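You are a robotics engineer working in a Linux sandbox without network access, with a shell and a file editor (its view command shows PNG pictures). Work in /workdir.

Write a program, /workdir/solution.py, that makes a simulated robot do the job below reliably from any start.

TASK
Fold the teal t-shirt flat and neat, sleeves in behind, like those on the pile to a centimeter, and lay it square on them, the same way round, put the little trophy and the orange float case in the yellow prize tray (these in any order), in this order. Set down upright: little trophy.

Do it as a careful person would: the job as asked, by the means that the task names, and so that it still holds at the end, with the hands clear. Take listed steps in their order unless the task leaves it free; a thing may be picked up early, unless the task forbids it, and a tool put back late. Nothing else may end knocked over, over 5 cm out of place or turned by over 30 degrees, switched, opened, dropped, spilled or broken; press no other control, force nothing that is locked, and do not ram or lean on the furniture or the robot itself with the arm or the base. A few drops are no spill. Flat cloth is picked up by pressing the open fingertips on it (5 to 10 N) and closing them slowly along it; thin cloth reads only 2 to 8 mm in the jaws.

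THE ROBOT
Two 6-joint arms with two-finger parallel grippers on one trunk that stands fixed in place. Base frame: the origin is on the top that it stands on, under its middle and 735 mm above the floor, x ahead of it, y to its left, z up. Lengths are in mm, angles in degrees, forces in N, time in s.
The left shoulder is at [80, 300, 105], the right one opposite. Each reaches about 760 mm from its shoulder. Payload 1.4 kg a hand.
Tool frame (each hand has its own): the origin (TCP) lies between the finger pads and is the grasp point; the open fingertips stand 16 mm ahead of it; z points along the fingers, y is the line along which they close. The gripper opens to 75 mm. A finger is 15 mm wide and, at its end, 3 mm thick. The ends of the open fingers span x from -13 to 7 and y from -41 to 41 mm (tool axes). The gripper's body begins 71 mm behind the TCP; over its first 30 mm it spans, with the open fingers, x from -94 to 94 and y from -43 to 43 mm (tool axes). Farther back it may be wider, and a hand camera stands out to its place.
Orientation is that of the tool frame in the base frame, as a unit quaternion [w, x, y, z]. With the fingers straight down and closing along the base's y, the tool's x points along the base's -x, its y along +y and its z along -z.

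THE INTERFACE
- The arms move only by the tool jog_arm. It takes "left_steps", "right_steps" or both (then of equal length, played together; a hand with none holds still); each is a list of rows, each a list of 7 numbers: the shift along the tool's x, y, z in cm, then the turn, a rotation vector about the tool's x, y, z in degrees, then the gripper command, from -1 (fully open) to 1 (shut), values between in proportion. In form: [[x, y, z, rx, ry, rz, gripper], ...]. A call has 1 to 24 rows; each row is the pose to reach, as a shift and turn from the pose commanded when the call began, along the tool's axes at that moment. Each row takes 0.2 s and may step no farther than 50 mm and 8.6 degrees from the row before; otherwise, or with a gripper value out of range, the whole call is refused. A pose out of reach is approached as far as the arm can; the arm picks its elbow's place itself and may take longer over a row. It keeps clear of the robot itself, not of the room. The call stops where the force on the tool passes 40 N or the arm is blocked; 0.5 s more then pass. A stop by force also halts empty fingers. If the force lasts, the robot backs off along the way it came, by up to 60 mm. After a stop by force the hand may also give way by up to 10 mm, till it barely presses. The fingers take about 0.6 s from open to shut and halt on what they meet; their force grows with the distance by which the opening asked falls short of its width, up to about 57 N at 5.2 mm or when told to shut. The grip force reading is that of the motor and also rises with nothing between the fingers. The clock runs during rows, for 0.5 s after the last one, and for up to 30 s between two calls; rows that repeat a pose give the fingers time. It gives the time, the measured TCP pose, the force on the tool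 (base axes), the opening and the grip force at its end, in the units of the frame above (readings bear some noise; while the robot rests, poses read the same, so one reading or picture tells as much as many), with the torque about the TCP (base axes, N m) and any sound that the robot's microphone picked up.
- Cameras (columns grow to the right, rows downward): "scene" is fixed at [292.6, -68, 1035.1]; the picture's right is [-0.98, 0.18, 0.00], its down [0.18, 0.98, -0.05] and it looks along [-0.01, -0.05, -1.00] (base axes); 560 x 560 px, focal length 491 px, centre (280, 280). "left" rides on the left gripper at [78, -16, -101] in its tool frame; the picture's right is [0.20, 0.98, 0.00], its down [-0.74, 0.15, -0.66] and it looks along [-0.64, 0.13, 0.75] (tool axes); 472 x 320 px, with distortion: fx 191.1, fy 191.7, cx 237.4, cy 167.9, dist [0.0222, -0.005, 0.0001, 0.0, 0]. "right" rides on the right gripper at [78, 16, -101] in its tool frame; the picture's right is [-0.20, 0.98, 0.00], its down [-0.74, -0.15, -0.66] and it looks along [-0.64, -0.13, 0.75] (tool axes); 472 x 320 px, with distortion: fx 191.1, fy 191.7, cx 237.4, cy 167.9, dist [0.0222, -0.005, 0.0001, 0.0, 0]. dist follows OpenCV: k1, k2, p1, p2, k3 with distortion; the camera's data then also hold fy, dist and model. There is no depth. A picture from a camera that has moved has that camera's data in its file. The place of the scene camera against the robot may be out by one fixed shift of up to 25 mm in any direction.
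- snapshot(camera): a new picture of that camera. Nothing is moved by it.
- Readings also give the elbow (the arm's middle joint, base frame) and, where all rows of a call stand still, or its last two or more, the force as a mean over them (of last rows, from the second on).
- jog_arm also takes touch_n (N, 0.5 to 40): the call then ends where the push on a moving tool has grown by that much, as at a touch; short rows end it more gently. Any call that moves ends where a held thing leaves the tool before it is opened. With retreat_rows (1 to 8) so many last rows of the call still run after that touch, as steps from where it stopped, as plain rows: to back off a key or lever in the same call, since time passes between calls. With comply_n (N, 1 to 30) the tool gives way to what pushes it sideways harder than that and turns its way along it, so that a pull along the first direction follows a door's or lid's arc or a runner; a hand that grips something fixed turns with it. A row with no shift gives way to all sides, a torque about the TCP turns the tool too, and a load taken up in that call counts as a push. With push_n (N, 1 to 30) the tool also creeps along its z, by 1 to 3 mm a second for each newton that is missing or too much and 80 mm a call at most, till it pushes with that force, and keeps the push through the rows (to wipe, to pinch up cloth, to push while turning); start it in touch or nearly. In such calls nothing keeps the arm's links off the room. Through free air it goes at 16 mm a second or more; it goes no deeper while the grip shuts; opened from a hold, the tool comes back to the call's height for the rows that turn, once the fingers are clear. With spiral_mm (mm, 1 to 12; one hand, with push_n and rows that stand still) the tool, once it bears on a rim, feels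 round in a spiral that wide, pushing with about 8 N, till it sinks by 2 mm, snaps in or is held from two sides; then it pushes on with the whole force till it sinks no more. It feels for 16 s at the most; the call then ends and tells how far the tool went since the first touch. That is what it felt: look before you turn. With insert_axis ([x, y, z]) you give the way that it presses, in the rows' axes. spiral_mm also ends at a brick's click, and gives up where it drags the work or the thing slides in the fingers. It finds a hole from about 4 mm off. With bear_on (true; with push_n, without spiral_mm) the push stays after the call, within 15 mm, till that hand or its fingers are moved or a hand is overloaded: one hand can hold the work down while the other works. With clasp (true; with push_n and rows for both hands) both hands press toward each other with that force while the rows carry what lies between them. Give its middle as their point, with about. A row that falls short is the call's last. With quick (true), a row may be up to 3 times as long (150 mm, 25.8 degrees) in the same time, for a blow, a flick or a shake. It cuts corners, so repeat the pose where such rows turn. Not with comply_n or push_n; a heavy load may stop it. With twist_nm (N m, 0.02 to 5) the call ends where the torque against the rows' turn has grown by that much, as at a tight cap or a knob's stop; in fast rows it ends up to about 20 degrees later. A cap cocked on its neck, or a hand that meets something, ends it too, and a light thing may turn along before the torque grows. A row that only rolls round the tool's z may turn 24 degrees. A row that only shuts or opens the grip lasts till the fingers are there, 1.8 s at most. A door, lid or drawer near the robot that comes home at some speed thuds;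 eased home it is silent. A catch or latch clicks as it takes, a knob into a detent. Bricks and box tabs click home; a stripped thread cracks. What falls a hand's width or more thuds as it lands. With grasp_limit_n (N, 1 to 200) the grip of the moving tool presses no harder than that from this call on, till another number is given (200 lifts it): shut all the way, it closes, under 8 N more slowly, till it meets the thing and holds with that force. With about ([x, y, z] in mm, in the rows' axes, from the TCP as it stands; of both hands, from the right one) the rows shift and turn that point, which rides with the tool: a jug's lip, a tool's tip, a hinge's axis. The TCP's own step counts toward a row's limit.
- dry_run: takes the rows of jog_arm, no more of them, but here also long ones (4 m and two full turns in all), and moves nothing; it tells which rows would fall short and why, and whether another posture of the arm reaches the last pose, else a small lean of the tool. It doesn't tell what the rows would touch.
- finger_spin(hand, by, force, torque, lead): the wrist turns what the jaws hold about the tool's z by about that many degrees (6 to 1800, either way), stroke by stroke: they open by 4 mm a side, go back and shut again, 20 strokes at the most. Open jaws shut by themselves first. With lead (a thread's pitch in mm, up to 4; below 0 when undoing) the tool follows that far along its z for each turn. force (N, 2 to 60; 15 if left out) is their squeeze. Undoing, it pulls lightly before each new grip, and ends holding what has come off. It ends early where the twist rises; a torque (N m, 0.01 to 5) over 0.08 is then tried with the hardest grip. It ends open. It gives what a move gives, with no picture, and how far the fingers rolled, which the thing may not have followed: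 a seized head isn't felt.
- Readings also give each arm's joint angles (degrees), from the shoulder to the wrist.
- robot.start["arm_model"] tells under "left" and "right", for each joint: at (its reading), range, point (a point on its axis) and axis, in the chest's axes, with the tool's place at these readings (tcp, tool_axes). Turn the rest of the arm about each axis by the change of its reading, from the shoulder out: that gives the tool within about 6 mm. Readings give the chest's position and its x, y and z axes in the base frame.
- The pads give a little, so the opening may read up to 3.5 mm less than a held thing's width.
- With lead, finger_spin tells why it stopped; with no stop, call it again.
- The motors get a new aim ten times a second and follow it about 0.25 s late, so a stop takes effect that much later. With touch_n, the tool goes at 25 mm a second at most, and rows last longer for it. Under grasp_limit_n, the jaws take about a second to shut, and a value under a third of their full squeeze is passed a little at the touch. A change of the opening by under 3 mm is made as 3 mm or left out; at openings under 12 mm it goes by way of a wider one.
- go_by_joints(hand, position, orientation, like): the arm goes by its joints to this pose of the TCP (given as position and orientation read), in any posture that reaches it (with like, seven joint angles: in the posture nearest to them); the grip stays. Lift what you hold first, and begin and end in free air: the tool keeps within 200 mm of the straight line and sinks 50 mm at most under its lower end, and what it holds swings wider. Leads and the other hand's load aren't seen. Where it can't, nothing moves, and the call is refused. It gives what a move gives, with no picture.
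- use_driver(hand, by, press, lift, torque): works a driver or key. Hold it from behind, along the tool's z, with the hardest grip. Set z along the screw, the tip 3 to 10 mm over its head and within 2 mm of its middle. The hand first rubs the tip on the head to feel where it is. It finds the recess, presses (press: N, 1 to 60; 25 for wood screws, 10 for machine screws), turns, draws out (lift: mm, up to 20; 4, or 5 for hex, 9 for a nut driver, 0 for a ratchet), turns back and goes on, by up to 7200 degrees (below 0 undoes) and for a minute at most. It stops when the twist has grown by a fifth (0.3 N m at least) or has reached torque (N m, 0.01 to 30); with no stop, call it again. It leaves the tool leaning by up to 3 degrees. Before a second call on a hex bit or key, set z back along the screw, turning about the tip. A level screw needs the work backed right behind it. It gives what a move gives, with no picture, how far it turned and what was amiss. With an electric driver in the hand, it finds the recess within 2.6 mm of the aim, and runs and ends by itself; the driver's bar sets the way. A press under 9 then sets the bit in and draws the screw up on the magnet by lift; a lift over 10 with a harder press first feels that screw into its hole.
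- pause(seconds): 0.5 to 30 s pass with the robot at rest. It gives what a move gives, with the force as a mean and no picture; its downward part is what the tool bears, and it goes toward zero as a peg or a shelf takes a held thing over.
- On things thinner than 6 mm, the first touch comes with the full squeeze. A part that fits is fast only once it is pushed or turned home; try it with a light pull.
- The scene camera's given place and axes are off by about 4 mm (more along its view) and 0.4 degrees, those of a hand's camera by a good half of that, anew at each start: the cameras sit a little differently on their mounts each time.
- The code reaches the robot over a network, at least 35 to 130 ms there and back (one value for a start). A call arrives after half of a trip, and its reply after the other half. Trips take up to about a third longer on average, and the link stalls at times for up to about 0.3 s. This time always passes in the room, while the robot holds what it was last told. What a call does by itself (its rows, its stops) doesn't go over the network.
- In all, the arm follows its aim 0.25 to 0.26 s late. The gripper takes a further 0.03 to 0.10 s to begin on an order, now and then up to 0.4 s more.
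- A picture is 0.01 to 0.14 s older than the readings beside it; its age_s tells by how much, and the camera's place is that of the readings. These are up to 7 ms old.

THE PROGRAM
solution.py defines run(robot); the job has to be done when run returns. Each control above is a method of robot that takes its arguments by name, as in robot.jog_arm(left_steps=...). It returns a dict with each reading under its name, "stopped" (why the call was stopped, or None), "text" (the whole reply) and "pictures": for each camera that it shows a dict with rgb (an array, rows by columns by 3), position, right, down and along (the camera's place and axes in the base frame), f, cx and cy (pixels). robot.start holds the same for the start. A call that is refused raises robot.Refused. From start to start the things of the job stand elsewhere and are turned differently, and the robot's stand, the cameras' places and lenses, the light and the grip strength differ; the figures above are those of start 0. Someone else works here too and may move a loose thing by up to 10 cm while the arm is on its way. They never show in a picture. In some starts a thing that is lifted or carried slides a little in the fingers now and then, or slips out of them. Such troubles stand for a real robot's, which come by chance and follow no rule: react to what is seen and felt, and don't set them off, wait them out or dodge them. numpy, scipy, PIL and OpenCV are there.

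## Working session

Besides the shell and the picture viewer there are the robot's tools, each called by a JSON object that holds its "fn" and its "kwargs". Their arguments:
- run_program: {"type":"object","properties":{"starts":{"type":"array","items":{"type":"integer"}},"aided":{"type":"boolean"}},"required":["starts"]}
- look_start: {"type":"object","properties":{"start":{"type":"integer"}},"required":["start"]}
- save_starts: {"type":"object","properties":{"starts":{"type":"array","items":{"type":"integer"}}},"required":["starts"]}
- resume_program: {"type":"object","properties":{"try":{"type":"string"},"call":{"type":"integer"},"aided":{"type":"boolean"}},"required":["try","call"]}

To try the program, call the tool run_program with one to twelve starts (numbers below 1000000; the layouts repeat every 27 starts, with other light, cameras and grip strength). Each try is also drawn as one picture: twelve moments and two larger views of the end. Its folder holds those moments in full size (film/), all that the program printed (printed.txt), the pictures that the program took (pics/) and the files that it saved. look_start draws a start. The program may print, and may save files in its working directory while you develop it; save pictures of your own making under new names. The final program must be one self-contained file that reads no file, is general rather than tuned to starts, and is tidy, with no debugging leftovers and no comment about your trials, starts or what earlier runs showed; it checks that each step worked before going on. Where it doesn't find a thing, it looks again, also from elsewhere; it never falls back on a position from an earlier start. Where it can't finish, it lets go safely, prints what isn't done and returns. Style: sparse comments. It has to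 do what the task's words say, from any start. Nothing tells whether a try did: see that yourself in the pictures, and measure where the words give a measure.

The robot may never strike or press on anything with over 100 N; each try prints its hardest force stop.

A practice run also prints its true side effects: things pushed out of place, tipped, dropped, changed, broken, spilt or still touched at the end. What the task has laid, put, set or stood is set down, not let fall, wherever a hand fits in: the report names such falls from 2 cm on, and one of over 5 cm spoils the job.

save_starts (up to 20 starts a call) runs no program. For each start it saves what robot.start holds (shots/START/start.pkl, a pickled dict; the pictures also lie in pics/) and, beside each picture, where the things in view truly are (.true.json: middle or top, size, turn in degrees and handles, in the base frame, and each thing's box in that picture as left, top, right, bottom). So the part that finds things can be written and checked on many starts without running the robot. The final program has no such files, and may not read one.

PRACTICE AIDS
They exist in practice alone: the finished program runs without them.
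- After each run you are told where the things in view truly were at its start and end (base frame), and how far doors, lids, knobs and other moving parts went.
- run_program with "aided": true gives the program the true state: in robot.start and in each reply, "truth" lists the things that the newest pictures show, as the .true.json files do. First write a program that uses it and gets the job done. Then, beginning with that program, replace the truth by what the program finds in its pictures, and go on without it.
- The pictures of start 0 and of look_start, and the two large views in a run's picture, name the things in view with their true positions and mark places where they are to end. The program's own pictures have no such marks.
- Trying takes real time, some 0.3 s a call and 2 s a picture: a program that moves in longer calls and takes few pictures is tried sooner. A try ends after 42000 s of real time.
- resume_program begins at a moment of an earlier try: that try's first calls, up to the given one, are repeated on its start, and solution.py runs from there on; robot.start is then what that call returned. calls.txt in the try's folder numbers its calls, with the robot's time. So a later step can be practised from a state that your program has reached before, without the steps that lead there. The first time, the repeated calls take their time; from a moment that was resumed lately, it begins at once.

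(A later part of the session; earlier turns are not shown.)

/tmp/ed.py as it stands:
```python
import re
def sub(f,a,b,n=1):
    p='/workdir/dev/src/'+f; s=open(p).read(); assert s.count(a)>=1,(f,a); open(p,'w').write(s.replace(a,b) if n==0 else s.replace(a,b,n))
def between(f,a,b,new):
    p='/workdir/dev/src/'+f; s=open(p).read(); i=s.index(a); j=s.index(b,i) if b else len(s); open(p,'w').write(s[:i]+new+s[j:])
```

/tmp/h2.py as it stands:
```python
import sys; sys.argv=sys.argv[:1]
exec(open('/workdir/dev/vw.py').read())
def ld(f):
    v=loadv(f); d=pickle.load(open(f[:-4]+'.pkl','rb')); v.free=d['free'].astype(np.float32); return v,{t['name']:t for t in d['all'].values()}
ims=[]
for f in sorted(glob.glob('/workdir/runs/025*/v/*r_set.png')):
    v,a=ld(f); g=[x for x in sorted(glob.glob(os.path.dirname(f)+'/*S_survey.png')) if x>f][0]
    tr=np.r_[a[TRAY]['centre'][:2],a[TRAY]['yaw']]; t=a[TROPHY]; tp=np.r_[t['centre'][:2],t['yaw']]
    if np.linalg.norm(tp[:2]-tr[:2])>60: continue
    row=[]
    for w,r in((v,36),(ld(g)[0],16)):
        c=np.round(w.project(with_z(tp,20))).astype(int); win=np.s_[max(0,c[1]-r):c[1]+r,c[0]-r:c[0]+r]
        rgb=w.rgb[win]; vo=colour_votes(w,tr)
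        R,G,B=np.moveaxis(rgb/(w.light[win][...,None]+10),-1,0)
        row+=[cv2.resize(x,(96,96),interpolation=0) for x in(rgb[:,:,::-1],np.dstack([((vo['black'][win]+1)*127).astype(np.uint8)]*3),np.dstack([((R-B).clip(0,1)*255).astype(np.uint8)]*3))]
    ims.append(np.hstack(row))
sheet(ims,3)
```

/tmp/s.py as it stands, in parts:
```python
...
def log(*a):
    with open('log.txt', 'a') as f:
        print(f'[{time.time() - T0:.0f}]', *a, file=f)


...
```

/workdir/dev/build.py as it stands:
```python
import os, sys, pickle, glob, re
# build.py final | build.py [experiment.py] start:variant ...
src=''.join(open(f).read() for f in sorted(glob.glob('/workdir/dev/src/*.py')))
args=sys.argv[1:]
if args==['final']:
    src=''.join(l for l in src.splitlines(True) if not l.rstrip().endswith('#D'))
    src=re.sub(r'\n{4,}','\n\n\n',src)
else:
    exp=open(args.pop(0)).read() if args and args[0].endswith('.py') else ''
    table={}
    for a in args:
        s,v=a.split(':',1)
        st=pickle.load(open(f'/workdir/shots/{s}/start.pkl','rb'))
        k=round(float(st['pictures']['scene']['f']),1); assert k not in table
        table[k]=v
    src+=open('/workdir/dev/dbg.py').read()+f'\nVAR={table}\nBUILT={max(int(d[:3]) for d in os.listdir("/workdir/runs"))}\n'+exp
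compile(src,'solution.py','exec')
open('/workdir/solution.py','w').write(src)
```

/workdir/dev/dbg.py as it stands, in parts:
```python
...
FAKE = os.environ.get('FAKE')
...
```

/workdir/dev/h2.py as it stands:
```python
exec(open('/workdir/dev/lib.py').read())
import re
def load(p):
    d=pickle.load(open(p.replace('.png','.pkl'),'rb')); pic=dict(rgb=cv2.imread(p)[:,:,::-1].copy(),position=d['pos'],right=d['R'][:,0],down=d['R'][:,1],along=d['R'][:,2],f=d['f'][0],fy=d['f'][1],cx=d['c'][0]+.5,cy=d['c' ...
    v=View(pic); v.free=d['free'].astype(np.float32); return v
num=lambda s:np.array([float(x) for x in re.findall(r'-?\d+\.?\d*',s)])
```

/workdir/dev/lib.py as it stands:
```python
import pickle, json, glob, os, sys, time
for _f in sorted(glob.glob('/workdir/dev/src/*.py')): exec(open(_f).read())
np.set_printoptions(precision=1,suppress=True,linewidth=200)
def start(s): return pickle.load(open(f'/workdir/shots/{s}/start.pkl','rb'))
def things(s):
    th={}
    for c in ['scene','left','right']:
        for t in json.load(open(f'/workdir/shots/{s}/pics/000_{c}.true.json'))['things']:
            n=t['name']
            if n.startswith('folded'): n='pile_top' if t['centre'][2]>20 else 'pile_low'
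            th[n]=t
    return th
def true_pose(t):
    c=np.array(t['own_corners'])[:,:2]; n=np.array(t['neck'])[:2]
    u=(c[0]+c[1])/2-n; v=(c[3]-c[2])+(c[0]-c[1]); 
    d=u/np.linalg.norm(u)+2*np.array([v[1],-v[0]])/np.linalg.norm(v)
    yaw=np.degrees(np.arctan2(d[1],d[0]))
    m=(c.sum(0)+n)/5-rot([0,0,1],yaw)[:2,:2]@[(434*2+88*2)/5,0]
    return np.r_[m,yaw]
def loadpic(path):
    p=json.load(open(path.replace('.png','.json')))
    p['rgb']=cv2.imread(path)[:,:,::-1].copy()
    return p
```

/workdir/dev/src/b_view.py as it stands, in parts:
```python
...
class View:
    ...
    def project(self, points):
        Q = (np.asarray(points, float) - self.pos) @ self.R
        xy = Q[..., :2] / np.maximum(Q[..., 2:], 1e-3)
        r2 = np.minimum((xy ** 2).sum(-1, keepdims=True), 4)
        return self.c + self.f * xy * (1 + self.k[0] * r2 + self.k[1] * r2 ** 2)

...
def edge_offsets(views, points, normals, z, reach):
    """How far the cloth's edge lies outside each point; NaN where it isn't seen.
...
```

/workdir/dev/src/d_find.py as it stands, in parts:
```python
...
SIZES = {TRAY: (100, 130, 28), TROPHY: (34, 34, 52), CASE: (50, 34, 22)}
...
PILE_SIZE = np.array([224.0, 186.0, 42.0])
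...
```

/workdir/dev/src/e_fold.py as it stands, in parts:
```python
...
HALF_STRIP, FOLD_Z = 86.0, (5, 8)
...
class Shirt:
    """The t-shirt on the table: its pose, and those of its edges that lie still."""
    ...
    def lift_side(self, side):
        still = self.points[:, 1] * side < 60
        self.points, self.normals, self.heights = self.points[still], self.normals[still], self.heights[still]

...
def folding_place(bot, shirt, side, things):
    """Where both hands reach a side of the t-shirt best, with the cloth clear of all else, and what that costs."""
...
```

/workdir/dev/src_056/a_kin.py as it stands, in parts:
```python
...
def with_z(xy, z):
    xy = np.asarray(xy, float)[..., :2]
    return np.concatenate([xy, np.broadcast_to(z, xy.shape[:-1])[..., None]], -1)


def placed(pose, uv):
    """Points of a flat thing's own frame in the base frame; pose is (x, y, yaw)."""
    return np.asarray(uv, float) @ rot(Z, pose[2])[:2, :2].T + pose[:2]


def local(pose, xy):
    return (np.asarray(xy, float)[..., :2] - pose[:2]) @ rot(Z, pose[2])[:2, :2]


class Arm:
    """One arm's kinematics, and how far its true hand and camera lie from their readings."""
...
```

View /workdir/dev/o.png

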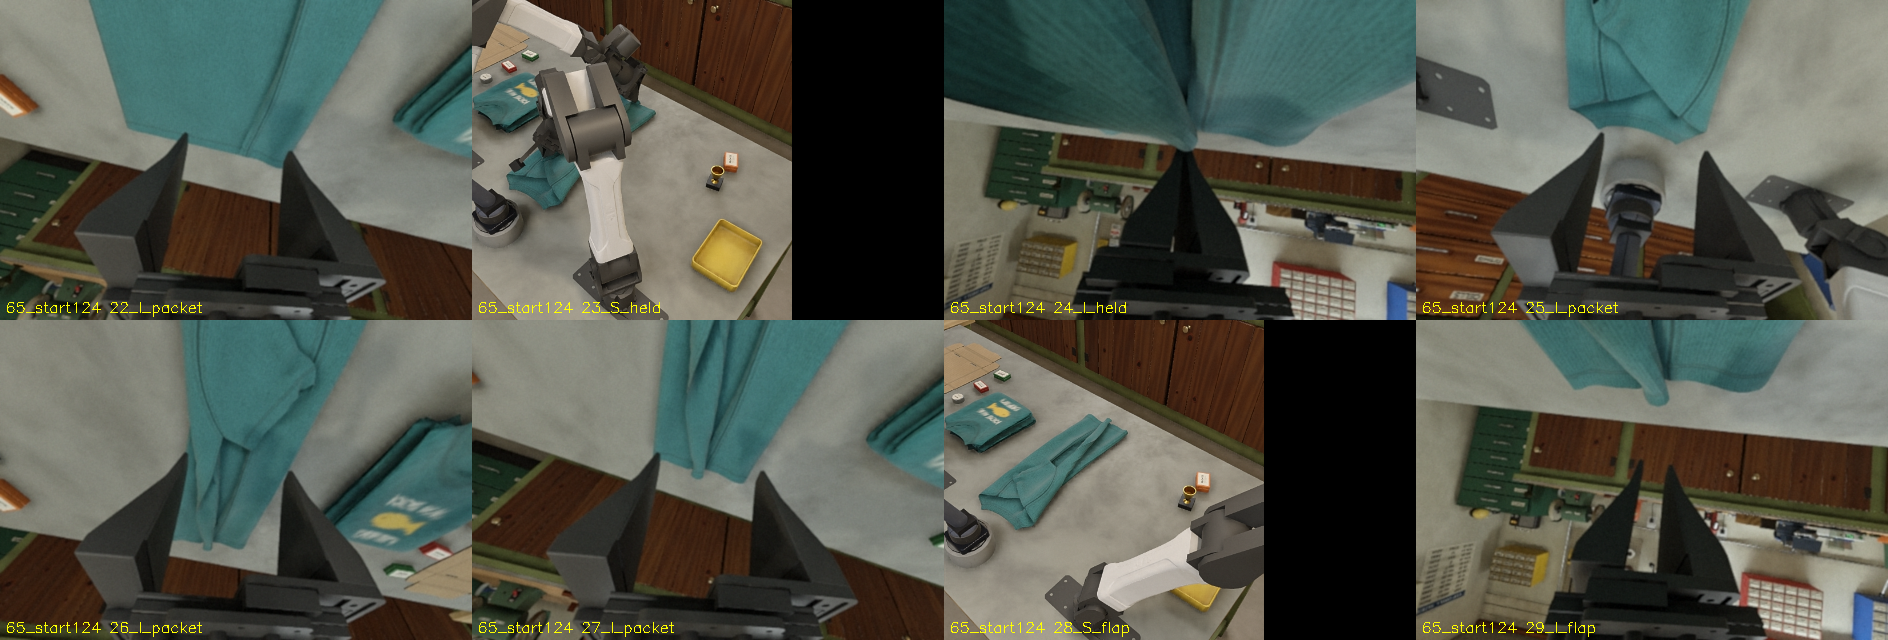

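```bash
cd /workdir; cat > /tmp/t3.py <<'EOF'
exec(open('/workdir/dev/h2.py').read())
for d in sorted(glob.glob('/workdir/runs/06[35]_*')):
    s=int(d.split('start')[1])
    if s not in (124,205,212,259,294,637): continue
    L=[l for l in open(d+'/log.txt').read().split('\n') if ' t=' not in l]
    fs=sorted(glob.glob(d+'/v/*.pkl'))
    k=[i for i,f in enumerate(fs) if 'S_held' in f][1]
    def T(f):
        t=pickle.load(open(f,'rb'))['all']['teal t-shirtFalse']; return np.array([t['neck'],t['own_corners'][0],t['own_corners'][3]])[:,:2]
    g=[i for i,l in enumerate(L) if '] gaps' in l and i>[j for j,l in enumerate(L) if '] goal' in l][1]][0]
    p0=num([l for l in L[:g] if '] track' in l][-1].split('track')[1])[:3]
    a=local(p0,T(fs[k-1]))
    h=[i for i,l in enumerate(L) if '] held' in l][1]
    tr=[num(l.split('track')[1]) for l in L[g:h] if '] track' in l]
    fit=lambda b: least_squares(lambda x:(placed(x,a)-b).ravel(),p0).x
    print(d[-12:],'p0',p0,'true held',fit(T(fs[k])),'after',fit(T(fs[k+2])),'tracked',*[t[[1,2,4]] for t in tr[1:]], [l.split('] ',1)[1] for l in L[g:h] if 'pulls' in l])
class B: pass
for s in (205,212,294,253,240,272,267,266,201,204):
    st=start(s); b=B(); b.arms=Arm(st,'left'),Arm(st,'right'); th=things(s)
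    sh=Shirt(true_pose(th['teal t-shirt']))
    P=lambda t,d=0:np.r_[t['centre'][:2],t['yaw']+d]
    if 'pile_top' not in th: continue
    tt=[(P(th[n]),SIZES[n]) for n in SIZES if n in th]+[(np.array([0, 0, deg]), (92, 38, 999)) for deg in range(0, 180, 45)]+[(P(th['pile_top'],-90),PILE_SIZE+[6,16,0])]
    print(s,s%27,[folding_place(b,sh,side,tt) for side in (1,-1)])
EOF
python3 /tmp/t3.py | sed 's/np.float64//g; s/array//g' | cut -c1-260; grep -h "\] fold " runs/05[1-5]*/log.txt | awk '{print $3}' | awk 'NR%2==1' | sort | uniq -c
```

```text
063_start124 p0 [75.6 49.3  1.3] true held [85.  47.5  1.1] after [84.2 45.9  1.5] tracked [40.5  1.8  8.8] [38.9  2.4  5.8] [37.   1.8  2.8] [36.3  0.7  2.8] [36.6  1.2  2.8] ['pulls [11 11]', 'pulls [4 4]']
063_start205 p0 [77.8 52.3 -0.1] true held [86.3 39.7  1.4] after [86.5 38.1  3.2] tracked [35.5  2.6 21.6] [34.2  3.8 13.9] [33.7  5.   8.9] [34.3  5.5  5.9] [34.3  5.6  5.9] ['pulls [11.5 17.3]', 'pulls [6.3 4.2]']
063_start212 p0 [78.8 47.7  0.8] true held [99.  35.9  4.8] after [99.  35.4  4.8] tracked [36.2  3.6  8. ] [29.7  5.   5.8] [24.3  4.8  2.8] [24.5  5.   2.8] [24.4  5.1  2.8] ['pulls [11 11]', 'pulls [4 4]']
063_start259 p0 [77.6 52.5  0.7] true held [100.9  37.5   6.7] after [101.2  36.5   6.8] tracked [33.8  3.3 10.8] [28.3  5.   6.8] [23.8  6.3  3.8] [22.3  6.1  2.8] [22.4  6.2  2.8] ['pulls [11 11]', 'pulls [4 4]']
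063_start637 p0 [79.9 50.2  0.2] true held [107.4  31.4   8.4] after [106.7  30.8   8.6] tracked [22.7  7.1 15.5] [15.8 10.4 10.5] [11.8 13.4  5.5] [10.3 12.   3. ] [10.7 12.2  3.5] ['pulls [10.8 16.2]', 'pulls [4 4]']
065_start124 p0 [75.2 47.5  1.3] true held [92.1 42.8  1.8] after [92.1 41.4  2. ] tracked [27.5  4.9  9.8] [25.4  6.6  5.8] [25.5  7.4  3. ] [25.3  7.6  2. ] [23.3  6.6  2. ] ['pulls [11 11]', 'pulls [4 4]']
065_start205 p0 [77.6 50.8  0.8] true held [87.4 50.   1.4] after [86.9 48.   2.3] tracked [35.6  2.7 21.6] [33.7  4.3 13.9] [32.2  6.6  7.9] [32.3  7.3  4.9] [32.4  7.2  4.9] ['pulls [17.7 20.8]', 'pulls [10.4  6.1]']
065_start212 p0 [80.7 47.5  0.5] true held [94.6 47.5  2.2] after [94.6 46.5  2.3] tracked [36.6  1.9  8.8] [33.1  2.9  5.8] [28.7  2.4  2.8] [29.3  3.2  2.8] [29.6  3.5  2.8] ['pulls [11 11]', 'pulls [4 4]']
065_start294 p0 [75.9 52.7  0.6] true held [103.2  27.4  10.1] after [103.6  25.7  10.3] tracked [33.2  5.  10.5] [24.5  8.3  6.5] [19.  10.3  4.3] [15.8  9.4  2.8] [16.   9.9  2.8] ['pulls [11 11]', 'pulls [4 4]']
065_start637 p0 [78.4 50.2 -0.1] true held [89.5 39.6  4.6] after [87.9 38.1  5.2] tracked [29.   4.6 16. ] [24.7  7.9 10.5] [23.5 10.6  6.5] [23.4 11.1  4.5] [23.7 11.4  4.5] ['pulls [10.8 16.2]', 'pulls [4 4]']
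205 16 [((5.09457602574259), ([ 75., -55.,   0.])), ((52.29572760286359), ([110., -50.,   0.]))]
212 23 [((4.343053284946094), ([ 75., -55.,   0.])), ((4.869928125710529), ([75., 55.,  0.]))]
294 24 [((6.837258448570204), ([ 75., -50.,   0.])), ((6.997659749201873), ([75., 50.,  0.]))]
253 10 [((5.07121749200401), ([ 75., -55.,   0.])), ((11.740650480560264), ([75., 45.,  0.]))]
240 24 [((6.795868917182738), ([ 75., -50.,   0.])), ((6.956346338479122), ([75., 50.,  0.]))]
272 2 [((6.084237153911072), ([ 75., -55.,   0.])), ((18.234472340399243), ([75., 40.,  0.]))]
267 24 [((6.74099632223409), ([ 75., -50.,   0.])), ((7.093959765586803), ([75., 50.,  0.]))]
266 23 [((4.343053284946094), ([ 75., -55.,   0.])), ((4.869928125710529), ([75., 55.,  0.]))]
201 12 [((5.559191109396544), ([ 75., -55.,   0.])), ((61.565168869729014), ([105., -75.,   0.]))]
204 15 [((5.016760046571371), ([ 75., -55.,   0.])), ((51.88633882249091), ([105., -45.,   0.]))]
     21 -1
     27 1
```

```bash
cd /workdir; cat > /tmp/t4.py <<'EOF'
exec(open('/workdir/dev/h2.py').read())
def log(*a): pass
ims=[]
for d in sorted(glob.glob('/workdir/runs/06[35]_*')):
    s=int(d.split('start')[1])
    L=[l for l in open(d+'/log.txt').read().split('\n') if ' t=' not in l]
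    fs=sorted(glob.glob(d+'/v/*.png'))
    k=[i for i,f in enumerate(fs) if 'S_held' in f][1]
    fl=[l for l in L if '] fold ' in l][0].split('fold')[1]; side=int(fl.split()[0]); vs=np.array([float(x) for x in fl.split('[')[1].split(']')[0].split()])
    us=np.arange(20.,426,6); ok=np.isfinite(vs); vs=np.interp(us,us[::6][ok],vs[ok])
    h=[i for i,l in enumerate(L) if '] held' in l][1]
    last=num([l for l in L[:h] if '] track' in l][-1].split('track')[1])
    after=num([l for l in L[h:] if '] track' in l][0].split('track')[1])[:3]
    sh=Shirt(last[:3]); sh.lift_side(side)
    sh.points=np.vstack([sh.points,np.c_[us,vs]]); sh.normals=np.vstack([sh.normals,np.tile([0,side],(len(us),1))]); sh.heights=np.vstack([sh.heights,np.tile(FOLD_Z,(len(us),1))])
    sh.lift_side(-side)
    S,H=load(fs[k]),load(fs[k+1])
    def err(p): return local(after,placed(p,[[100,0],[420,0]]))[:,1]
    p2,f2=sh.fit([S,H],last[:3])
    print(d[-12:],side,'scene',err(last[:3]),last[4],' both',err(p2),round(np.sum(sh.normals[f2,1]**2),1),'du',local(after,p2)[0].round(1))
    if s in (124,637,294,259,205,212) and len(ims)<8:
        im=H.rgb[:,:,::-1].copy()
        for p,c in ((after,(0,0,255)),(p2,(0,255,255))):
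            for uv in H.project(with_z(placed(p,sh.points),5)):
                if np.abs(uv).max()<999: cv2.circle(im,tuple(np.round(uv).astype(int).tolist()),1,c,-1)
        ims.append(im)
cv2.imwrite('/workdir/dev/o.png',np.vstack([np.hstack(ims[:4]),np.hstack(ims[4:8])]))
EOF
python3 /tmp/t4.py
```

```text
063_start124 1 scene [-5.3 -8.7] 2.8  both [-2.4 -0.3] 10.8 du 1.5
063_start205 1 scene [ 4.2 21. ] 5.9  both [ -1.2 -12.3] 5.6 du -1.5
063_start212 1 scene [ -5.  -10.1] 2.8  both [0.3 4.7] 6.8 du -0.9
063_start240 1 scene [-1.1 -0.6] 14.4  both [-1.1 -0.6] 14.4 du -0.2
063_start253 1 scene [ 1.  -2.4] 53.6  both [ 1.  -2.2] 53.6 du 0.0
063_start259 1 scene [ -6.6 -13.3] 2.8  both [ -6.6 -13.2] 2.8 du -1.6
063_start266 1 scene [-0.3 -2.6] 52.0  both [-0.5 -2.7] 49.0 du -2.2
063_start267 1 scene [-3.1  0.8] 42.0  both [-2.2  1. ] 43.0 du -2.9
063_start272 1 scene [ 4.3 -0.1] 15.0  both [4.1 0.9] 15.0 du -1.5
063_start286 1 scene [-1.5 -0.4] 16.3  both [-1.5  0.2] 16.3 du -0.3
063_start556 1 scene [13.8 12.6] 0.0  both [11.3  0.2] 6.0 du -1.5
063_start637 1 scene [-0.1  8.8] 3.5  both [-2.6  2.7] 9.0 du -2.7
065_start124 1 scene [-0.  18.9] 2.0  both [-0.1 18.9] 2.0 du -0.6
065_start178 1 scene [ -1.3 -17. ] 15.0  both [ -1.5 -18.6] 15.0 du -1.2
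065_start200 1 scene [ 1.1 -9.5] 9.0  both [-0.8  8.1] 13.0 du 0.0
065_start201 1 scene [-0.1 -0.1] 33.4  both [ 0.1 -0.1] 32.0 du -2.3
065_start204 1 scene [-0.9 -0.9] 7.0  both [-0.6 -0.6] 7.0 du 8.6
065_start205 1 scene [ 5.  25.7] 4.9  both [ 4.4 22.4] 5.0 du -3.8
065_start212 1 scene [-2.8 -7.3] 2.8  both [2.9 8.3] 4.0 du -0.6
065_start253 1 scene [ 1.2 -0.5] 54.9  both [ 1.3 -0.4] 54.9 du -0.5
065_start286 1 scene [-1.6 -1.1] 15.9  both [-1.3 -0.1] 15.9 du -1.2
065_start294 1 scene [ -4.7 -15.3] 2.8  both [ -5.8 -19. ] 2.8 du -1.5
065_start556 1 scene [ -2.7 -40. ] 0.0  both [-20.4 -93.1] 0.0 du -11.3
065_start637 1 scene [ 6.1 45.6] 4.5  both [ 6.2 46.3] 4.5 du -1.4
```

View /workdir/dev/o.png

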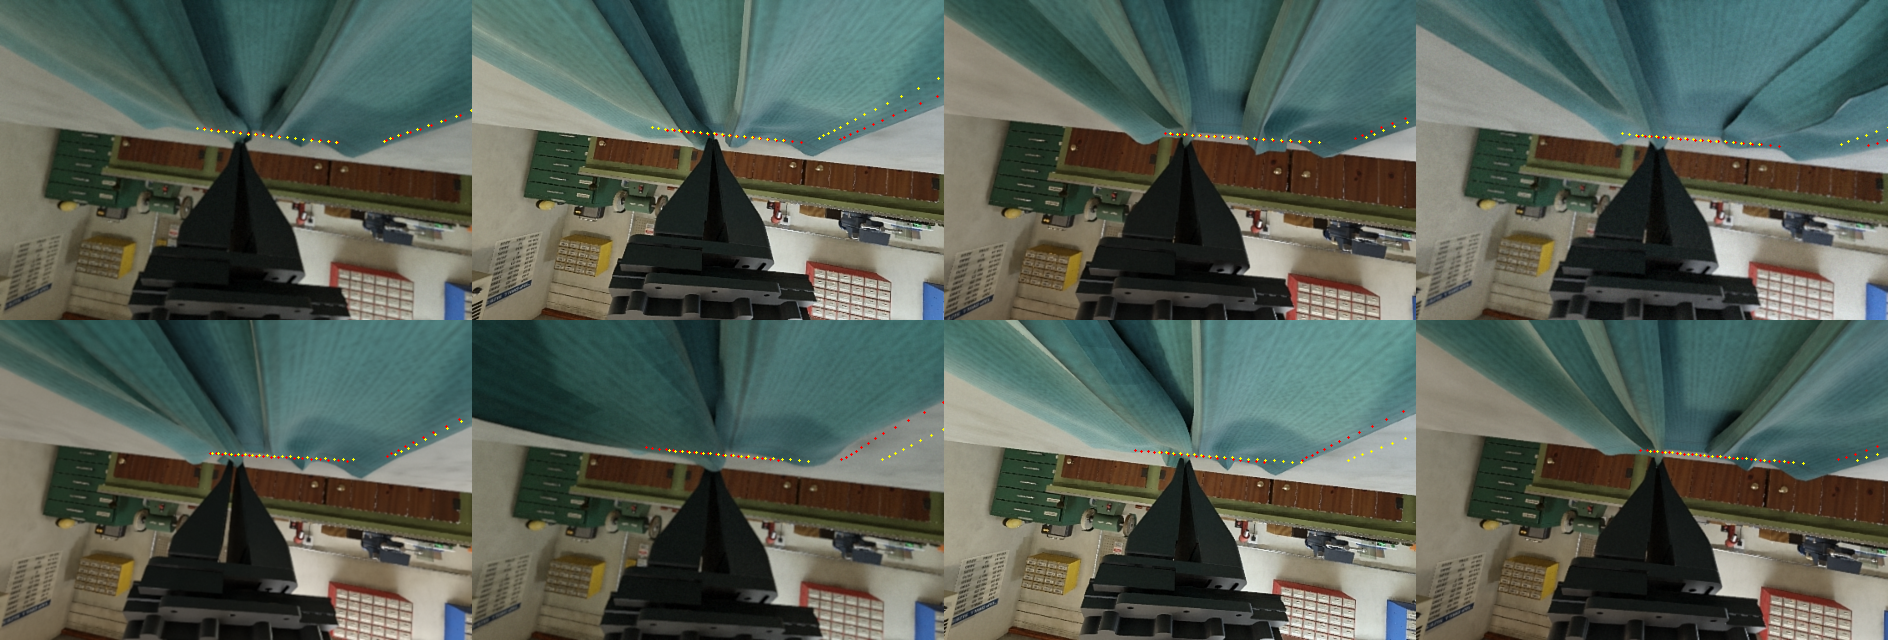

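```bash
cd /workdir; cat > /tmp/t5.py <<'EOF'
exec(open('/workdir/dev/h2.py').read())
from multiprocessing import Pool
def log(*a): pass
def fit2(views, pose, points, normals, z, w, anchor, reaches=(20, 12, 6, 5)):
    pose = np.array(pose, float)
    J = np.c_[normals, np.radians(points[:, 0] * normals[:, 1] - points[:, 1] * normals[:, 0])]
    for reach in reaches:
        at, out = placed(pose, points), placed(np.r_[0, 0, pose[2]], normals)
        off = edge_offsets(views, at, out, z, reach)
        seen = np.isfinite(off)
        a=local(pose,anchor)[1]
        d = least_squares(lambda d: np.r_[J[seen] @ d - off[seen], 0.02 * d, w*(d[1]+np.radians(d[2])*420-a)], np.zeros(3), loss='soft_l1').x
        pose = np.r_[placed(pose, d[:2]), pose[2] + d[2]]
    return pose, np.abs(np.nan_to_num(off, nan=99) - J @ d) < 2.5
def job(d):
  try:
    L=[l for l in open(d+'/log.txt').read().split('\n') if ' t=' not in l]
    fs=sorted(glob.glob(d+'/v/*.png'))
    k=[i for i,f in enumerate(fs) if 'S_held' in f][1]
    fl=[l for l in L if '] fold ' in l][0].split('fold')[1]; side=int(fl.split()[0]); vs=np.array([float(x) for x in fl.split('[')[1].split(']')[0].split()])
    us=np.arange(20.,426,6); ok=np.isfinite(vs); vs=np.interp(us,us[::6][ok],vs[ok])
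    h=[i for i,l in enumerate(L) if '] held' in l][1]
    g=[i for i,l in enumerate(L) if '] grips' in l][1]
    p0=num([l for l in L[:g] if '] track' in l][-1].split('track')[1])[:3]
    last=num([l for l in L[:h] if '] track' in l][-1].split('track')[1])
    after=num([l for l in L[h:] if '] track' in l][0].split('track')[1])[:3]
    sh=Shirt(last[:3]); sh.lift_side(side)
    sh.points=np.vstack([sh.points,np.c_[us,vs]]); sh.normals=np.vstack([sh.normals,np.tile([0,side],(len(us),1))]); sh.heights=np.vstack([sh.heights,np.tile(FOLD_Z,(len(us),1))])
    sh.lift_side(-side)
    S=load(fs[k])
    def err(p): return -side*-1*local(after,placed(p,[[100,0],[420,0]]))[:,1]
    r=[S.R[2,2]>-0.82,last[4],*err(p0),*err(last[:3])]
    for w in (1,2,4):
        r+=list(err(fit2([S],last[:3],sh.points,sh.normals,sh.heights.T,w,placed(p0,[420,0]))[0]))
    return d[-12:],np.array(r,float)
  except Exception as e: return None
with Pool(2) as p: R=[r for r in p.map(job,sorted(glob.glob('/workdir/runs/05[2-5]_*')+glob.glob('/workdir/runs/06[35]_*'))) if r]
for n,r in R:
    if r[1]<16 and (r[0] or abs(r[5])>5 or abs(r[9])>5): print(n,r[:2],'stay',r[2:4],'trk',r[4:6],'w1',r[6:8],'w2',r[8:10],'w4',r[10:])
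A=np.array([r for n,r in R])
for ob in (0,1):
  for lo,hi in ((4.5,10),(10,20),(20,99)):
    m=(A[:,0]==ob)&(A[:,1]>=lo)&(A[:,1]<hi); print(ob,lo,m.sum(),np.sqrt((A[m,2:]**2).mean(0)),A[m,3].mean().round(1))
EOF
OMP_NUM_THREADS=1 python3 /tmp/t5.py 2>&1 | grep -v -i "warn\|ret = "
```

```text
/052_start11 [0. 0.] stay [ 9.1 -9.9] trk [ -62.  -325.4] w1 [16.1 -6.8] w2 [16.1 -6.8] w4 [16.1 -6.8]
/052_start16 [0. 7.] stay [ 11.8 -16.7] trk [ 0.3 -0.3] w1 [  0.6 -17.2] w2 [  0.6 -17.3] w4 [  0.6 -17.4]
s/052_start6 [ 0. 15.] stay [ 17.1 -12.4] trk [ 0.2 -0.9] w1 [ 2.2 -9.5] w2 [  4.4 -13.5] w4 [  4.6 -13.8]
s/052_start7 [ 0. 10.] stay [ 15.5 -15.2] trk [ 0.5 -3.4] w1 [  4.1 -16.3] w2 [  4.3 -16.6] w4 [  4.3 -16.7]
/054_start28 [ 0. 13.] stay [ 14.7 -23.2] trk [-1.5  0.8] w1 [  2.8 -11.4] w2 [ 10.1 -25.8] w4 [ 10.3 -26.1]
/054_start30 [ 0. 12.] stay [  9.  -16.1] trk [-0.4  0.1] w1 [  3.5 -15.7] w2 [  3.7 -16.8] w4 [  3.7 -17. ]
/054_start37 [ 0.  13.8] stay [ 15.2 -19.3] trk [-0.2 -1.8] w1 [  6.1 -19.7] w2 [  6.4 -21.3] w4 [  6.5 -21.7]
/054_start40 [0. 8.] stay [12.6 -7.5] trk [-0.7  1. ] w1 [ 0.3 -7.6] w2 [ 0.  -7.7] w4 [ 0.  -7.8]
/054_start42 [0. 6.] stay [12.  -1.9] trk [  1.6 -11.8] w1 [-0.7 -1.1] w2 [-0.7 -1.8] w4 [-0.7 -2. ]
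/055_start54 [0.  5.8] stay [8.1 7.5] trk [-1.4  5.9] w1 [-1.7  7.5] w2 [-1.3  7.7] w4 [-1.3  7.9]
/055_start58 [0.  7.8] stay [ 8.4 -1.7] trk [ 5.2 -8.2] w1 [ 1.3 -1.8] w2 [ 1.2 -1.8] w4 [ 1.2 -1.9]
/055_start65 [0.  0.4] stay [14.1  1.8] trk [ 7.8 25.1] w1 [4.7 1.8] w2 [4.7 1.8] w4 [4.7 1.7]
/055_start66 [ 0. 13.] stay [ 17.1 -27.4] trk [ 0.7 -3.2] w1 [  8.5 -18.9] w2 [ 15.8 -32.3] w4 [ 15.9 -32.6]
/055_start74 [0. 8.] stay [ 12.3 -15.1] trk [ 0.8 -5.3] w1 [  2.4 -17.1] w2 [  2.4 -17.2] w4 [  2.4 -17.3]
/055_start80 [ 0. 14.] stay [ 6.4 -5.3] trk [-0. -0.] w1 [ 0.2 -5.1] w2 [ 0.3 -5.3] w4 [ 0.3 -5.4]
063_start124 [1.  2.8] stay [8.  5.2] trk [-5.3 -8.7] w1 [-0.5  4.8] w2 [-0.3  5.3] w4 [-0.3  5.4]
063_start205 [1.  5.9] stay [12.7 -2.4] trk [ 4.2 21. ] w1 [-0.3 -2. ] w2 [-0.4 -2.3] w4 [-0.4 -2.4]
063_start212 [1.  2.8] stay [ 12.8 -16.2] trk [ -5.  -10.1] w1 [ -7.1 -16.5] w2 [ -7.2 -16.7] w4 [ -7.2 -16.7]
063_start240 [ 1.  14.4] stay [13.8 -5.2] trk [-1.1 -0.6] w1 [-1.1 -0.7] w2 [-1.  -0.8] w4 [-1.  -1.1]
063_start259 [1.  2.8] stay [ 17.3 -20. ] trk [ -6.6 -13.3] w1 [ -9.1 -20.7] w2 [ -9.2 -20.9] w4 [ -9.2 -21. ]
063_start272 [ 1. 15.] stay [12.3  3.3] trk [ 4.3 -0.1] w1 [ 4.1 -0.4] w2 [ 4.1 -0. ] w4 [3.9 2.3]
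063_start556 [1. 0.] stay [11.8  2.3] trk [13.8 12.6] w1 [28.4  1.9] w2 [28.4  1.9] w4 [28.4  1.9]
063_start637 [1.  3.5] stay [ 23.5 -34.3] trk [-0.1  8.8] w1 [-17.3 -35.7] w2 [-17.4 -35.9] w4 [-17.4 -36. ]
065_start124 [1. 2.] stay [16.2  5.6] trk [-0.  18.9] w1 [-4.5  7. ] w2 [-4.7  6.5] w4 [-4.8  6.4]
065_start178 [ 1. 15.] stay [11.2 -4.4] trk [ -1.3 -17. ] w1 [-1.5 -5.4] w2 [-1.6 -4.6] w4 [-1.6 -4.5]
065_start200 [0. 9.] stay [ 12.2 -16.8] trk [ 1.1 -9.5] w1 [  1.9 -17.2] w2 [  2.  -17.4] w4 [  2.  -17.5]
065_start204 [0. 7.] stay [11.2 10.7] trk [-0.9 -0.9] w1 [-6.1 10.9] w2 [-6.2 10.9] w4 [-6.2 10.9]
065_start205 [1.  4.9] stay [12.9 -2.2] trk [ 5.  25.7] w1 [-0.  -1.9] w2 [-0.1 -2.1] w4 [-0.3 -2.2]
065_start212 [1.  2.8] stay [ 11.  -10.2] trk [-2.8 -7.3] w1 [ -4.1 -10.5] w2 [ -4.1 -10.5] w4 [ -4.1 -10.5]
065_start286 [ 1.  15.9] stay [10.4  8.2] trk [-1.6 -1.1] w1 [-1.2 -0.1] w2 [-1.5  0.3] w4 [-1.6  0.8]
065_start294 [1.  2.8] stay [ 21.7 -40.5] trk [ -4.7 -15.3] w1 [-14.6 -42.9] w2 [-15.  -43.1] w4 [-15.1 -43.1]
065_start556 [1. 0.] stay [7.4 2.3] trk [ -2.7 -40. ] w1 [21.9  1.9] w2 [21.9  1.9] w4 [21.9  1.9]
065_start637 [1.  4.5] stay [ 13.9 -10.6] trk [ 6.1 45.6] w1 [-14.9 -10.1] w2 [-15.  -10.3] w4 [-15.  -10.3]
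0 4.5 10 [10.7 10.2  2.3  6.1  2.6 10.7  2.6 10.8  2.6 10.8] -4.1
0 10 12 [14.7 15.7  3.   3.8  4.8 11.8  6.9 16.3  8.  17.9] -12.8
0 20 14 [10.6 10.5  2.3  4.1  2.3  2.8  3.6  2.5  4.   4.3] -2.6
1 4.5 3 [13.2  6.4  5.1 32.5  8.6  6.1  8.7  6.2  8.7  6.2] -5.0
1 10 5 [12.   7.2  2.3  7.6  2.2  2.5  2.2  2.1  2.2  2.4] 2.7
1 20 4 [14.3  8.3  1.7  1.8  1.4  1.8  1.3  2.   1.2  2.2] -7.3
```

```bash
cd /workdir; python3 - <<'EOF'
s=open('/tmp/t5.py').read()
a=s.index("    for w in (1,2,4):"); b=s.index("    return d[-12:]")
s=s[:a]+'''    pose,fitting=sh.fit([S],last[:3]); across=fitting*sh.normals[:,1]**2
    far=across[sh.points[:,0]>220].sum(); pivot=np.average(sh.points[:,0],weights=across+1e-6)
    t=local(pose,placed(p0,[420,0]))[1]/(420-pivot); p2=np.r_[placed(pose,[0,-pivot*t]),pose[2]+np.degrees(t)]
    r+=[*err(p2),far,pivot]
'''+s[b:]
s=s[:s.index('for n,r in R:')]+'''for n,r in sorted(R,key=lambda x:x[1][8]):
    if r[8]<6 and r[1]>=2: print(n,r[:2],'stay',r[2:4],'trk',r[4:6],'anch',r[6:8],'far',r[8:])
'''
open('/tmp/t6.py','w').write(s)
EOF
OMP_NUM_THREADS=1 python3 /tmp/t6.py 2>&1 | grep -v -i "warn\|ret = "
```

```text
/052_start16 [0. 7.] stay [ 11.8 -16.7] trk [ 0.3 -0.3] anch [  1.  -16.7] far [  0. 125.]
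s/052_start7 [ 0. 10.] stay [ 15.5 -15.2] trk [ 0.5 -3.4] anch [  3.8 -15.4] far [  0. 185.]
/054_start30 [ 0. 12.] stay [  9.  -16.1] trk [-0.4  0.1] anch [  3.8 -16.2] far [  0. 179.]
/054_start42 [0. 6.] stay [12.  -1.9] trk [  1.6 -11.8] anch [-0.1 -2. ] far [ 0.  97.1]
/055_start54 [0.  5.8] stay [8.1 7.5] trk [-1.4  5.9] anch [-1.8  7.8] far [  0.  120.1]
/055_start74 [0. 8.] stay [ 12.3 -15.1] trk [ 0.8 -5.3] anch [  2.5 -15.9] far [  0. 152.]
/055_start76 [ 0.  31.5] stay [11.2 -2.8] trk [-0.2  1.5] anch [-0.6 -2.7] far [  0. 102.]
063_start124 [1.  2.8] stay [8.  5.2] trk [-5.3 -8.7] anch [-1.8  5.1] far [  0.  -11.4]
063_start205 [1.  5.9] stay [12.7 -2.4] trk [ 4.2 21. ] anch [-0.  -1.9] far [ 0.  30.6]
063_start212 [1.  2.8] stay [ 12.8 -16.2] trk [ -5.  -10.1] anch [ -6.7 -16.5] far [  0.  -11.4]
063_start259 [1.  2.8] stay [ 17.3 -20. ] trk [ -6.6 -13.3] anch [ -8.5 -20.6] far [  0.  -11.4]
063_start637 [1.  3.5] stay [ 23.5 -34.3] trk [-0.1  8.8] anch [-14.6 -34.8] far [  0.  -11.4]
065_start124 [1. 2.] stay [16.2  5.6] trk [-0.  18.9] anch [-3.2  6.9] far [  0. -10.]
065_start178 [ 1. 15.] stay [11.2 -4.4] trk [ -1.3 -17. ] anch [-1.4 -5. ] far [ 0. 98.]
065_start200 [0. 9.] stay [ 12.2 -16.8] trk [ 1.1 -9.5] anch [  2.3 -17. ] far [  0. 137.]
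065_start204 [0. 7.] stay [11.2 10.7] trk [-0.9 -0.9] anch [-5.7 10.5] far [  0. 197.]
065_start205 [1.  4.9] stay [12.9 -2.2] trk [ 5.  25.7] anch [ 0.2 -1.5] far [ 0.  31.1]
065_start212 [1.  2.8] stay [ 11.  -10.2] trk [-2.8 -7.3] anch [ -3.7 -10.4] far [  0.  -11.4]
065_start294 [1.  2.8] stay [ 21.7 -40.5] trk [ -4.7 -15.3] anch [-11.6 -41.6] far [  0.  -11.4]
065_start637 [1.  4.5] stay [ 13.9 -10.6] trk [ 6.1 45.6] anch [-5.3 -8.1] far [ 0.  14.7]
/054_start40 [0. 8.] stay [12.6 -7.5] trk [-0.7  1. ] anch [ 2.2 -7.4] far [  1.  200.7]
/055_start58 [0.  7.8] stay [ 8.4 -1.7] trk [ 5.2 -8.2] anch [ 1.1 -1.8] far [  1.  197.1]
/052_start14 [0. 9.] stay [9.1 2.9] trk [-0.7 -0.2] anch [-3.1  2.8] far [  2. 200.]
/054_start37 [ 0.  13.8] stay [ 15.2 -19.3] trk [-0.2 -1.8] anch [  4.7 -19.4] far [  2.  171.9]
/054_start32 [ 0.  37.8] stay [ 15.2 -26.6] trk [ 0.  -1.7] anch [  2.3 -26.6] far [  3.  124.8]
/054_start36 [ 0.  35.5] stay [16.8 -9.4] trk [0.4 4.3] anch [ 0.6 -9.2] far [  3.  126.7]
/054_start39 [ 0. 16.] stay [ 15.9 -13.1] trk [-1.2  0.4] anch [  1.6 -13. ] far [  4. 197.]
s/052_start9 [ 0. 39.] stay [ 8. -1.] trk [-4.4 14. ] anch [-3.  -0.4] far [  5.  135.2]
/055_start80 [ 0. 14.] stay [ 6.4 -5.3] trk [-0. -0.] anch [ 0.6 -5.4] far [  5. 209.]
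063_start272 [ 1. 15.] stay [12.3  3.3] trk [ 4.3 -0.1] anch [1.8 3.2] far [  5. 220.]
```

```bash
cd /workdir; cat > /tmp/p3.py <<'EOF'
exec(open('/tmp/ed.py').read())
between('e_fold.py',"        pose, fitting = self.fit([view], self.pose)\n","    def lift_side",'''        pose, fitting = self.fit([view], self.pose)
        across = fitting * self.normals[:, 1] ** 2
        log('track', pose, round(fitting.mean(), 2), round(across.sum(), 1), round(np.average(self.points[:, 0], weights=across + 1e-6)))  #D
        if FAKE: return False  #D
        if across.sum() < 4.5 or fitting.mean() < 0.09 + 0.006 * np.linalg.norm(pose[:2] - self.pose[:2]):
            return False
        middle = np.average(self.points[:, 0], weights=across)
        if middle < 60:
            # The collar alone tells little of the turn, so the hem is taken to have stayed.
            angle = local(pose, placed(self.pose, [420, 0]))[1] / (420 - middle)
            pose = np.r_[placed(pose, [0, -middle * angle]), pose[2] + np.degrees(angle)]
        self.pose = pose
        return True

''')
EOF
python3 /tmp/p3.py; for d in runs/065_*; do echo "$(basename $d | cut -c10-) $(grep -E 'CORN (size|beyond|hand)' $d/log.txt | cut -d' ' -f3- | cut -c1-36 | tr '\n' ' ') $(grep -E 'edge gap' $d/log.txt | cut -d' ' -f4,7-8| tr '\n' ' ' | cut -c1-30) $(grep 'CORN laid' $d/log.txt | sed 's/.*top/top/')"; done; python3 dev/f2.py 065 2>&1 | cut -c1-200 | tail -14; grep -A22 "^def corners_log" dev/dbg.py
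```

```text
124   
178 size [229.4 183.2] hand [ 4.9 54.2] 56.526599237079495 beyond [-2.9 -1.1 -5.3  1.6]  7.2 wide 53.00236216875493  top 79.0 pile [4.  3.2] 2
200 size [228.6 180.2] hand [ 5.5 57.8] 57.73048539262617 beyond [-1.2  4.2  0.5 -4.7]  7.8 wide 51.87427108660762  top 80.0 pile [-0.7 -1. ] 1
201 size [227.4 184.9] hand [ 4.8 61.3] 60.94689618154291 beyond [ 3.  -1.4  0.6 -3. ]  7.0 wide 48.0  top 80.0 pile [-0.7  2.2] 0
204 size [226.9 180.1] hand [ 4.9 64. ] 62.378565362719335 beyond [-1.3  0.   3.5 -5.1]  4.5 wide 48.0  top 80.0 pile [ 0.1 -0.6] -1
205 size [230. 178.] hand [ 4.2 58.8] 59.80770212787901 beyond [-9.2 -0.4 -5.7 -1.9]  6.0 wide 48.39862927731289  top 75.0 pile [-0.5  5.5] 3
212 size [230.9 184.2] hand [ 4.5 61.5] 63.231864619550386 beyond [-5.   3.  -2.2  5.1]  7.0 wide 49.59959358617556  top 76.0 pile [-0.3  1.2] 0
253 size [227.9 186.3] hand [ 6.6 61.7] 62.26342710189525 beyond [ 5.2 -1.4 -1.8  0.9]  7.0 wide 52.49484695049665  top 84.0 pile [-1.1 -3.5] 0
286 size [230.9 184.6] hand [ 4.1 63.9] 64.96803380921415 beyond [-6.2  1.6 -1.8 -0. ]  4.5 wide 48.0  top 76.0 pile [-1.9  3.9] 3
294 size [227.7 183.6] hand [ 5.8 56.4] 56.41744433150849 beyond [-2.9  3.1 -1.1 -1.9]  8.9 wide 57.68486107073062  top 81.0 pile [-0.7  2.9] 1
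556 size [229.2 182.4] hand [ 4.8 54.6] 56.58763197680915 beyond [ 2.2 -2.6 -1.2 -0.6]  7.6 wide 52.94377195901279  top 79.0 pile [-1.7  2.7] 0
637 size [227.9 182.2] hand [ 3.8 47.1] 48.26037108901773 beyond [-15.3   5.4  -1.4  -9.8]  7.3 wide 55.597009321333445  top 87.0 pile [-2.9  5.7] 1
65_start124 s 1 e 40 ov nan sl  3, -4,-0.4 top 23 | s-1 e 33 ov nan sl 24,-18, 1.9 top 38 W [166.  nan  nan  nan] pk 
65_start178 s 1 e 40 ov   7 sl 12,-12, 1.6 top 20 | s-1 e 30 ov nan sl 14,-16, 2.8 top 27 W [176. 177. 174. 167.] pk 32.0
65_start200 s 1 e 40 ov   3 sl  6,-12, 1.4 top 21 | s-1 e 35 ov   4 sl 16,-20, 5.2 top 25 W [178. 178. 175. 168.] pk 33.0
65_start201 s 1 e 39 ov   6 sl 10,-13, 1.7 top 20 | s-1 e 32 ov  -7 sl  8,-14, 2.0 top 32 W [176. 169. 174. 173.] pk 36.0
65_start204 s 1 e 39 ov   4 sl  6,-10, 0.5 top 22 | s-1 e 34 ov  12 sl  7,-12, 0.1 top 25 W [171. 176. 176. 172.] pk 38.0
65_start205 s 1 e 39 ov nan sl  4,-12, 0.2 top 21 | s-1 e 41 ov nan sl 16,-17, 2.7 top 28 W [166. 174. 171. 166.] pk 33.0
65_start212 s 1 e 37 ov nan sl  4, -8,-0.6 top 21 | s-1 e 44 ov nan sl 15,-16, 3.8 top 25 W [176. 177. 174. 171.] pk 36.0
65_start253 s 1 e 40 ov  -0 sl  6, -6, 0.2 top 26 | s-1 e 32 ov nan sl 17,-20, 4.8 top 26 W [182. 183. 179. 170.] pk 31.0
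65_start286 s 1 e 38 ov nan sl  7,-10, 0.6 top 24 | s-1 e 39 ov  12 sl  5,-11, 0.4 top 26 W [168. 175. 176. 172.] pk 36.0
65_start294 s 1 e 44 ov nan sl  7, -9,-1.2 top 27 | s-1 e 44 ov nan sl 33,-35,11.2 top 28 W [181. 180. 175. 167.] pk 36.0
65_start556 s 1 e 38 ov   3 sl  5, -6,-0.2 top 28 | s-1 e 31 ov nan sl  9, -9, 0.9 top 26 W [176. 176. 173. 166.] pk 32.0
65_start637 s 1 e 39 ov nan sl  4,-10,-0.4 top 26 | s-1 e 40 ov nan sl 21,-20, 4.4 top 35 W [169.  nan  nan 147.] pk 45.0
def corners_log(bot, tag, pile, arm=None):
    keep(bot.scene(), 'S_' + tag)
    if FAKE: return
    if 'teal t-shirtFalse' not in LAST.get('all', {}): return
    t = LAST['all']['teal t-shirtFalse']
    c = np.array(t['corners']); l = local(pile, c); o = np.argsort(bearing_all(l - l.mean(0)))
    log('CORN', tag, *np.round(np.c_[l, c[:, 2]][o]).astype(int), 'neck', np.round(np.r_[local(pile, t['neck']), t['neck'][2]]), 'hem', np.round(np.c_[local(pile, np.array(t['own_corners'][:2])), np.array(t['own_corners'])[:2, 2]]).ravel(), 'top', t['top_z'], 'pile', local(pile, true_pile()), round(true_pile()[2] - pile[2]))


def bearing_all(l):
    return np.arctan2(l[:, 1], l[:, 0])




def side_looks(bot, pile):
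    arm = bot.left
    for uv, heading in (((0, -150), 90), ((-165, -10), 0)):
        with suppress(Trouble):
            tip = with_z(placed(pile, uv), 45)
            R = tool_axes(pile[2] + heading, 32)
            bot.travel(arm, tip + 70 * Z, R)
            bot.move({arm: [Aim(tip, R, 75, 0)]})
```

```bash
cd /workdir; python3 dev/build.py; python3 dev/fake.py 205 2>&1 | tail -2
```

```text
Not done, the t-shirt: it was not seen to lie square on the pile
205 calls 250 t 347
```

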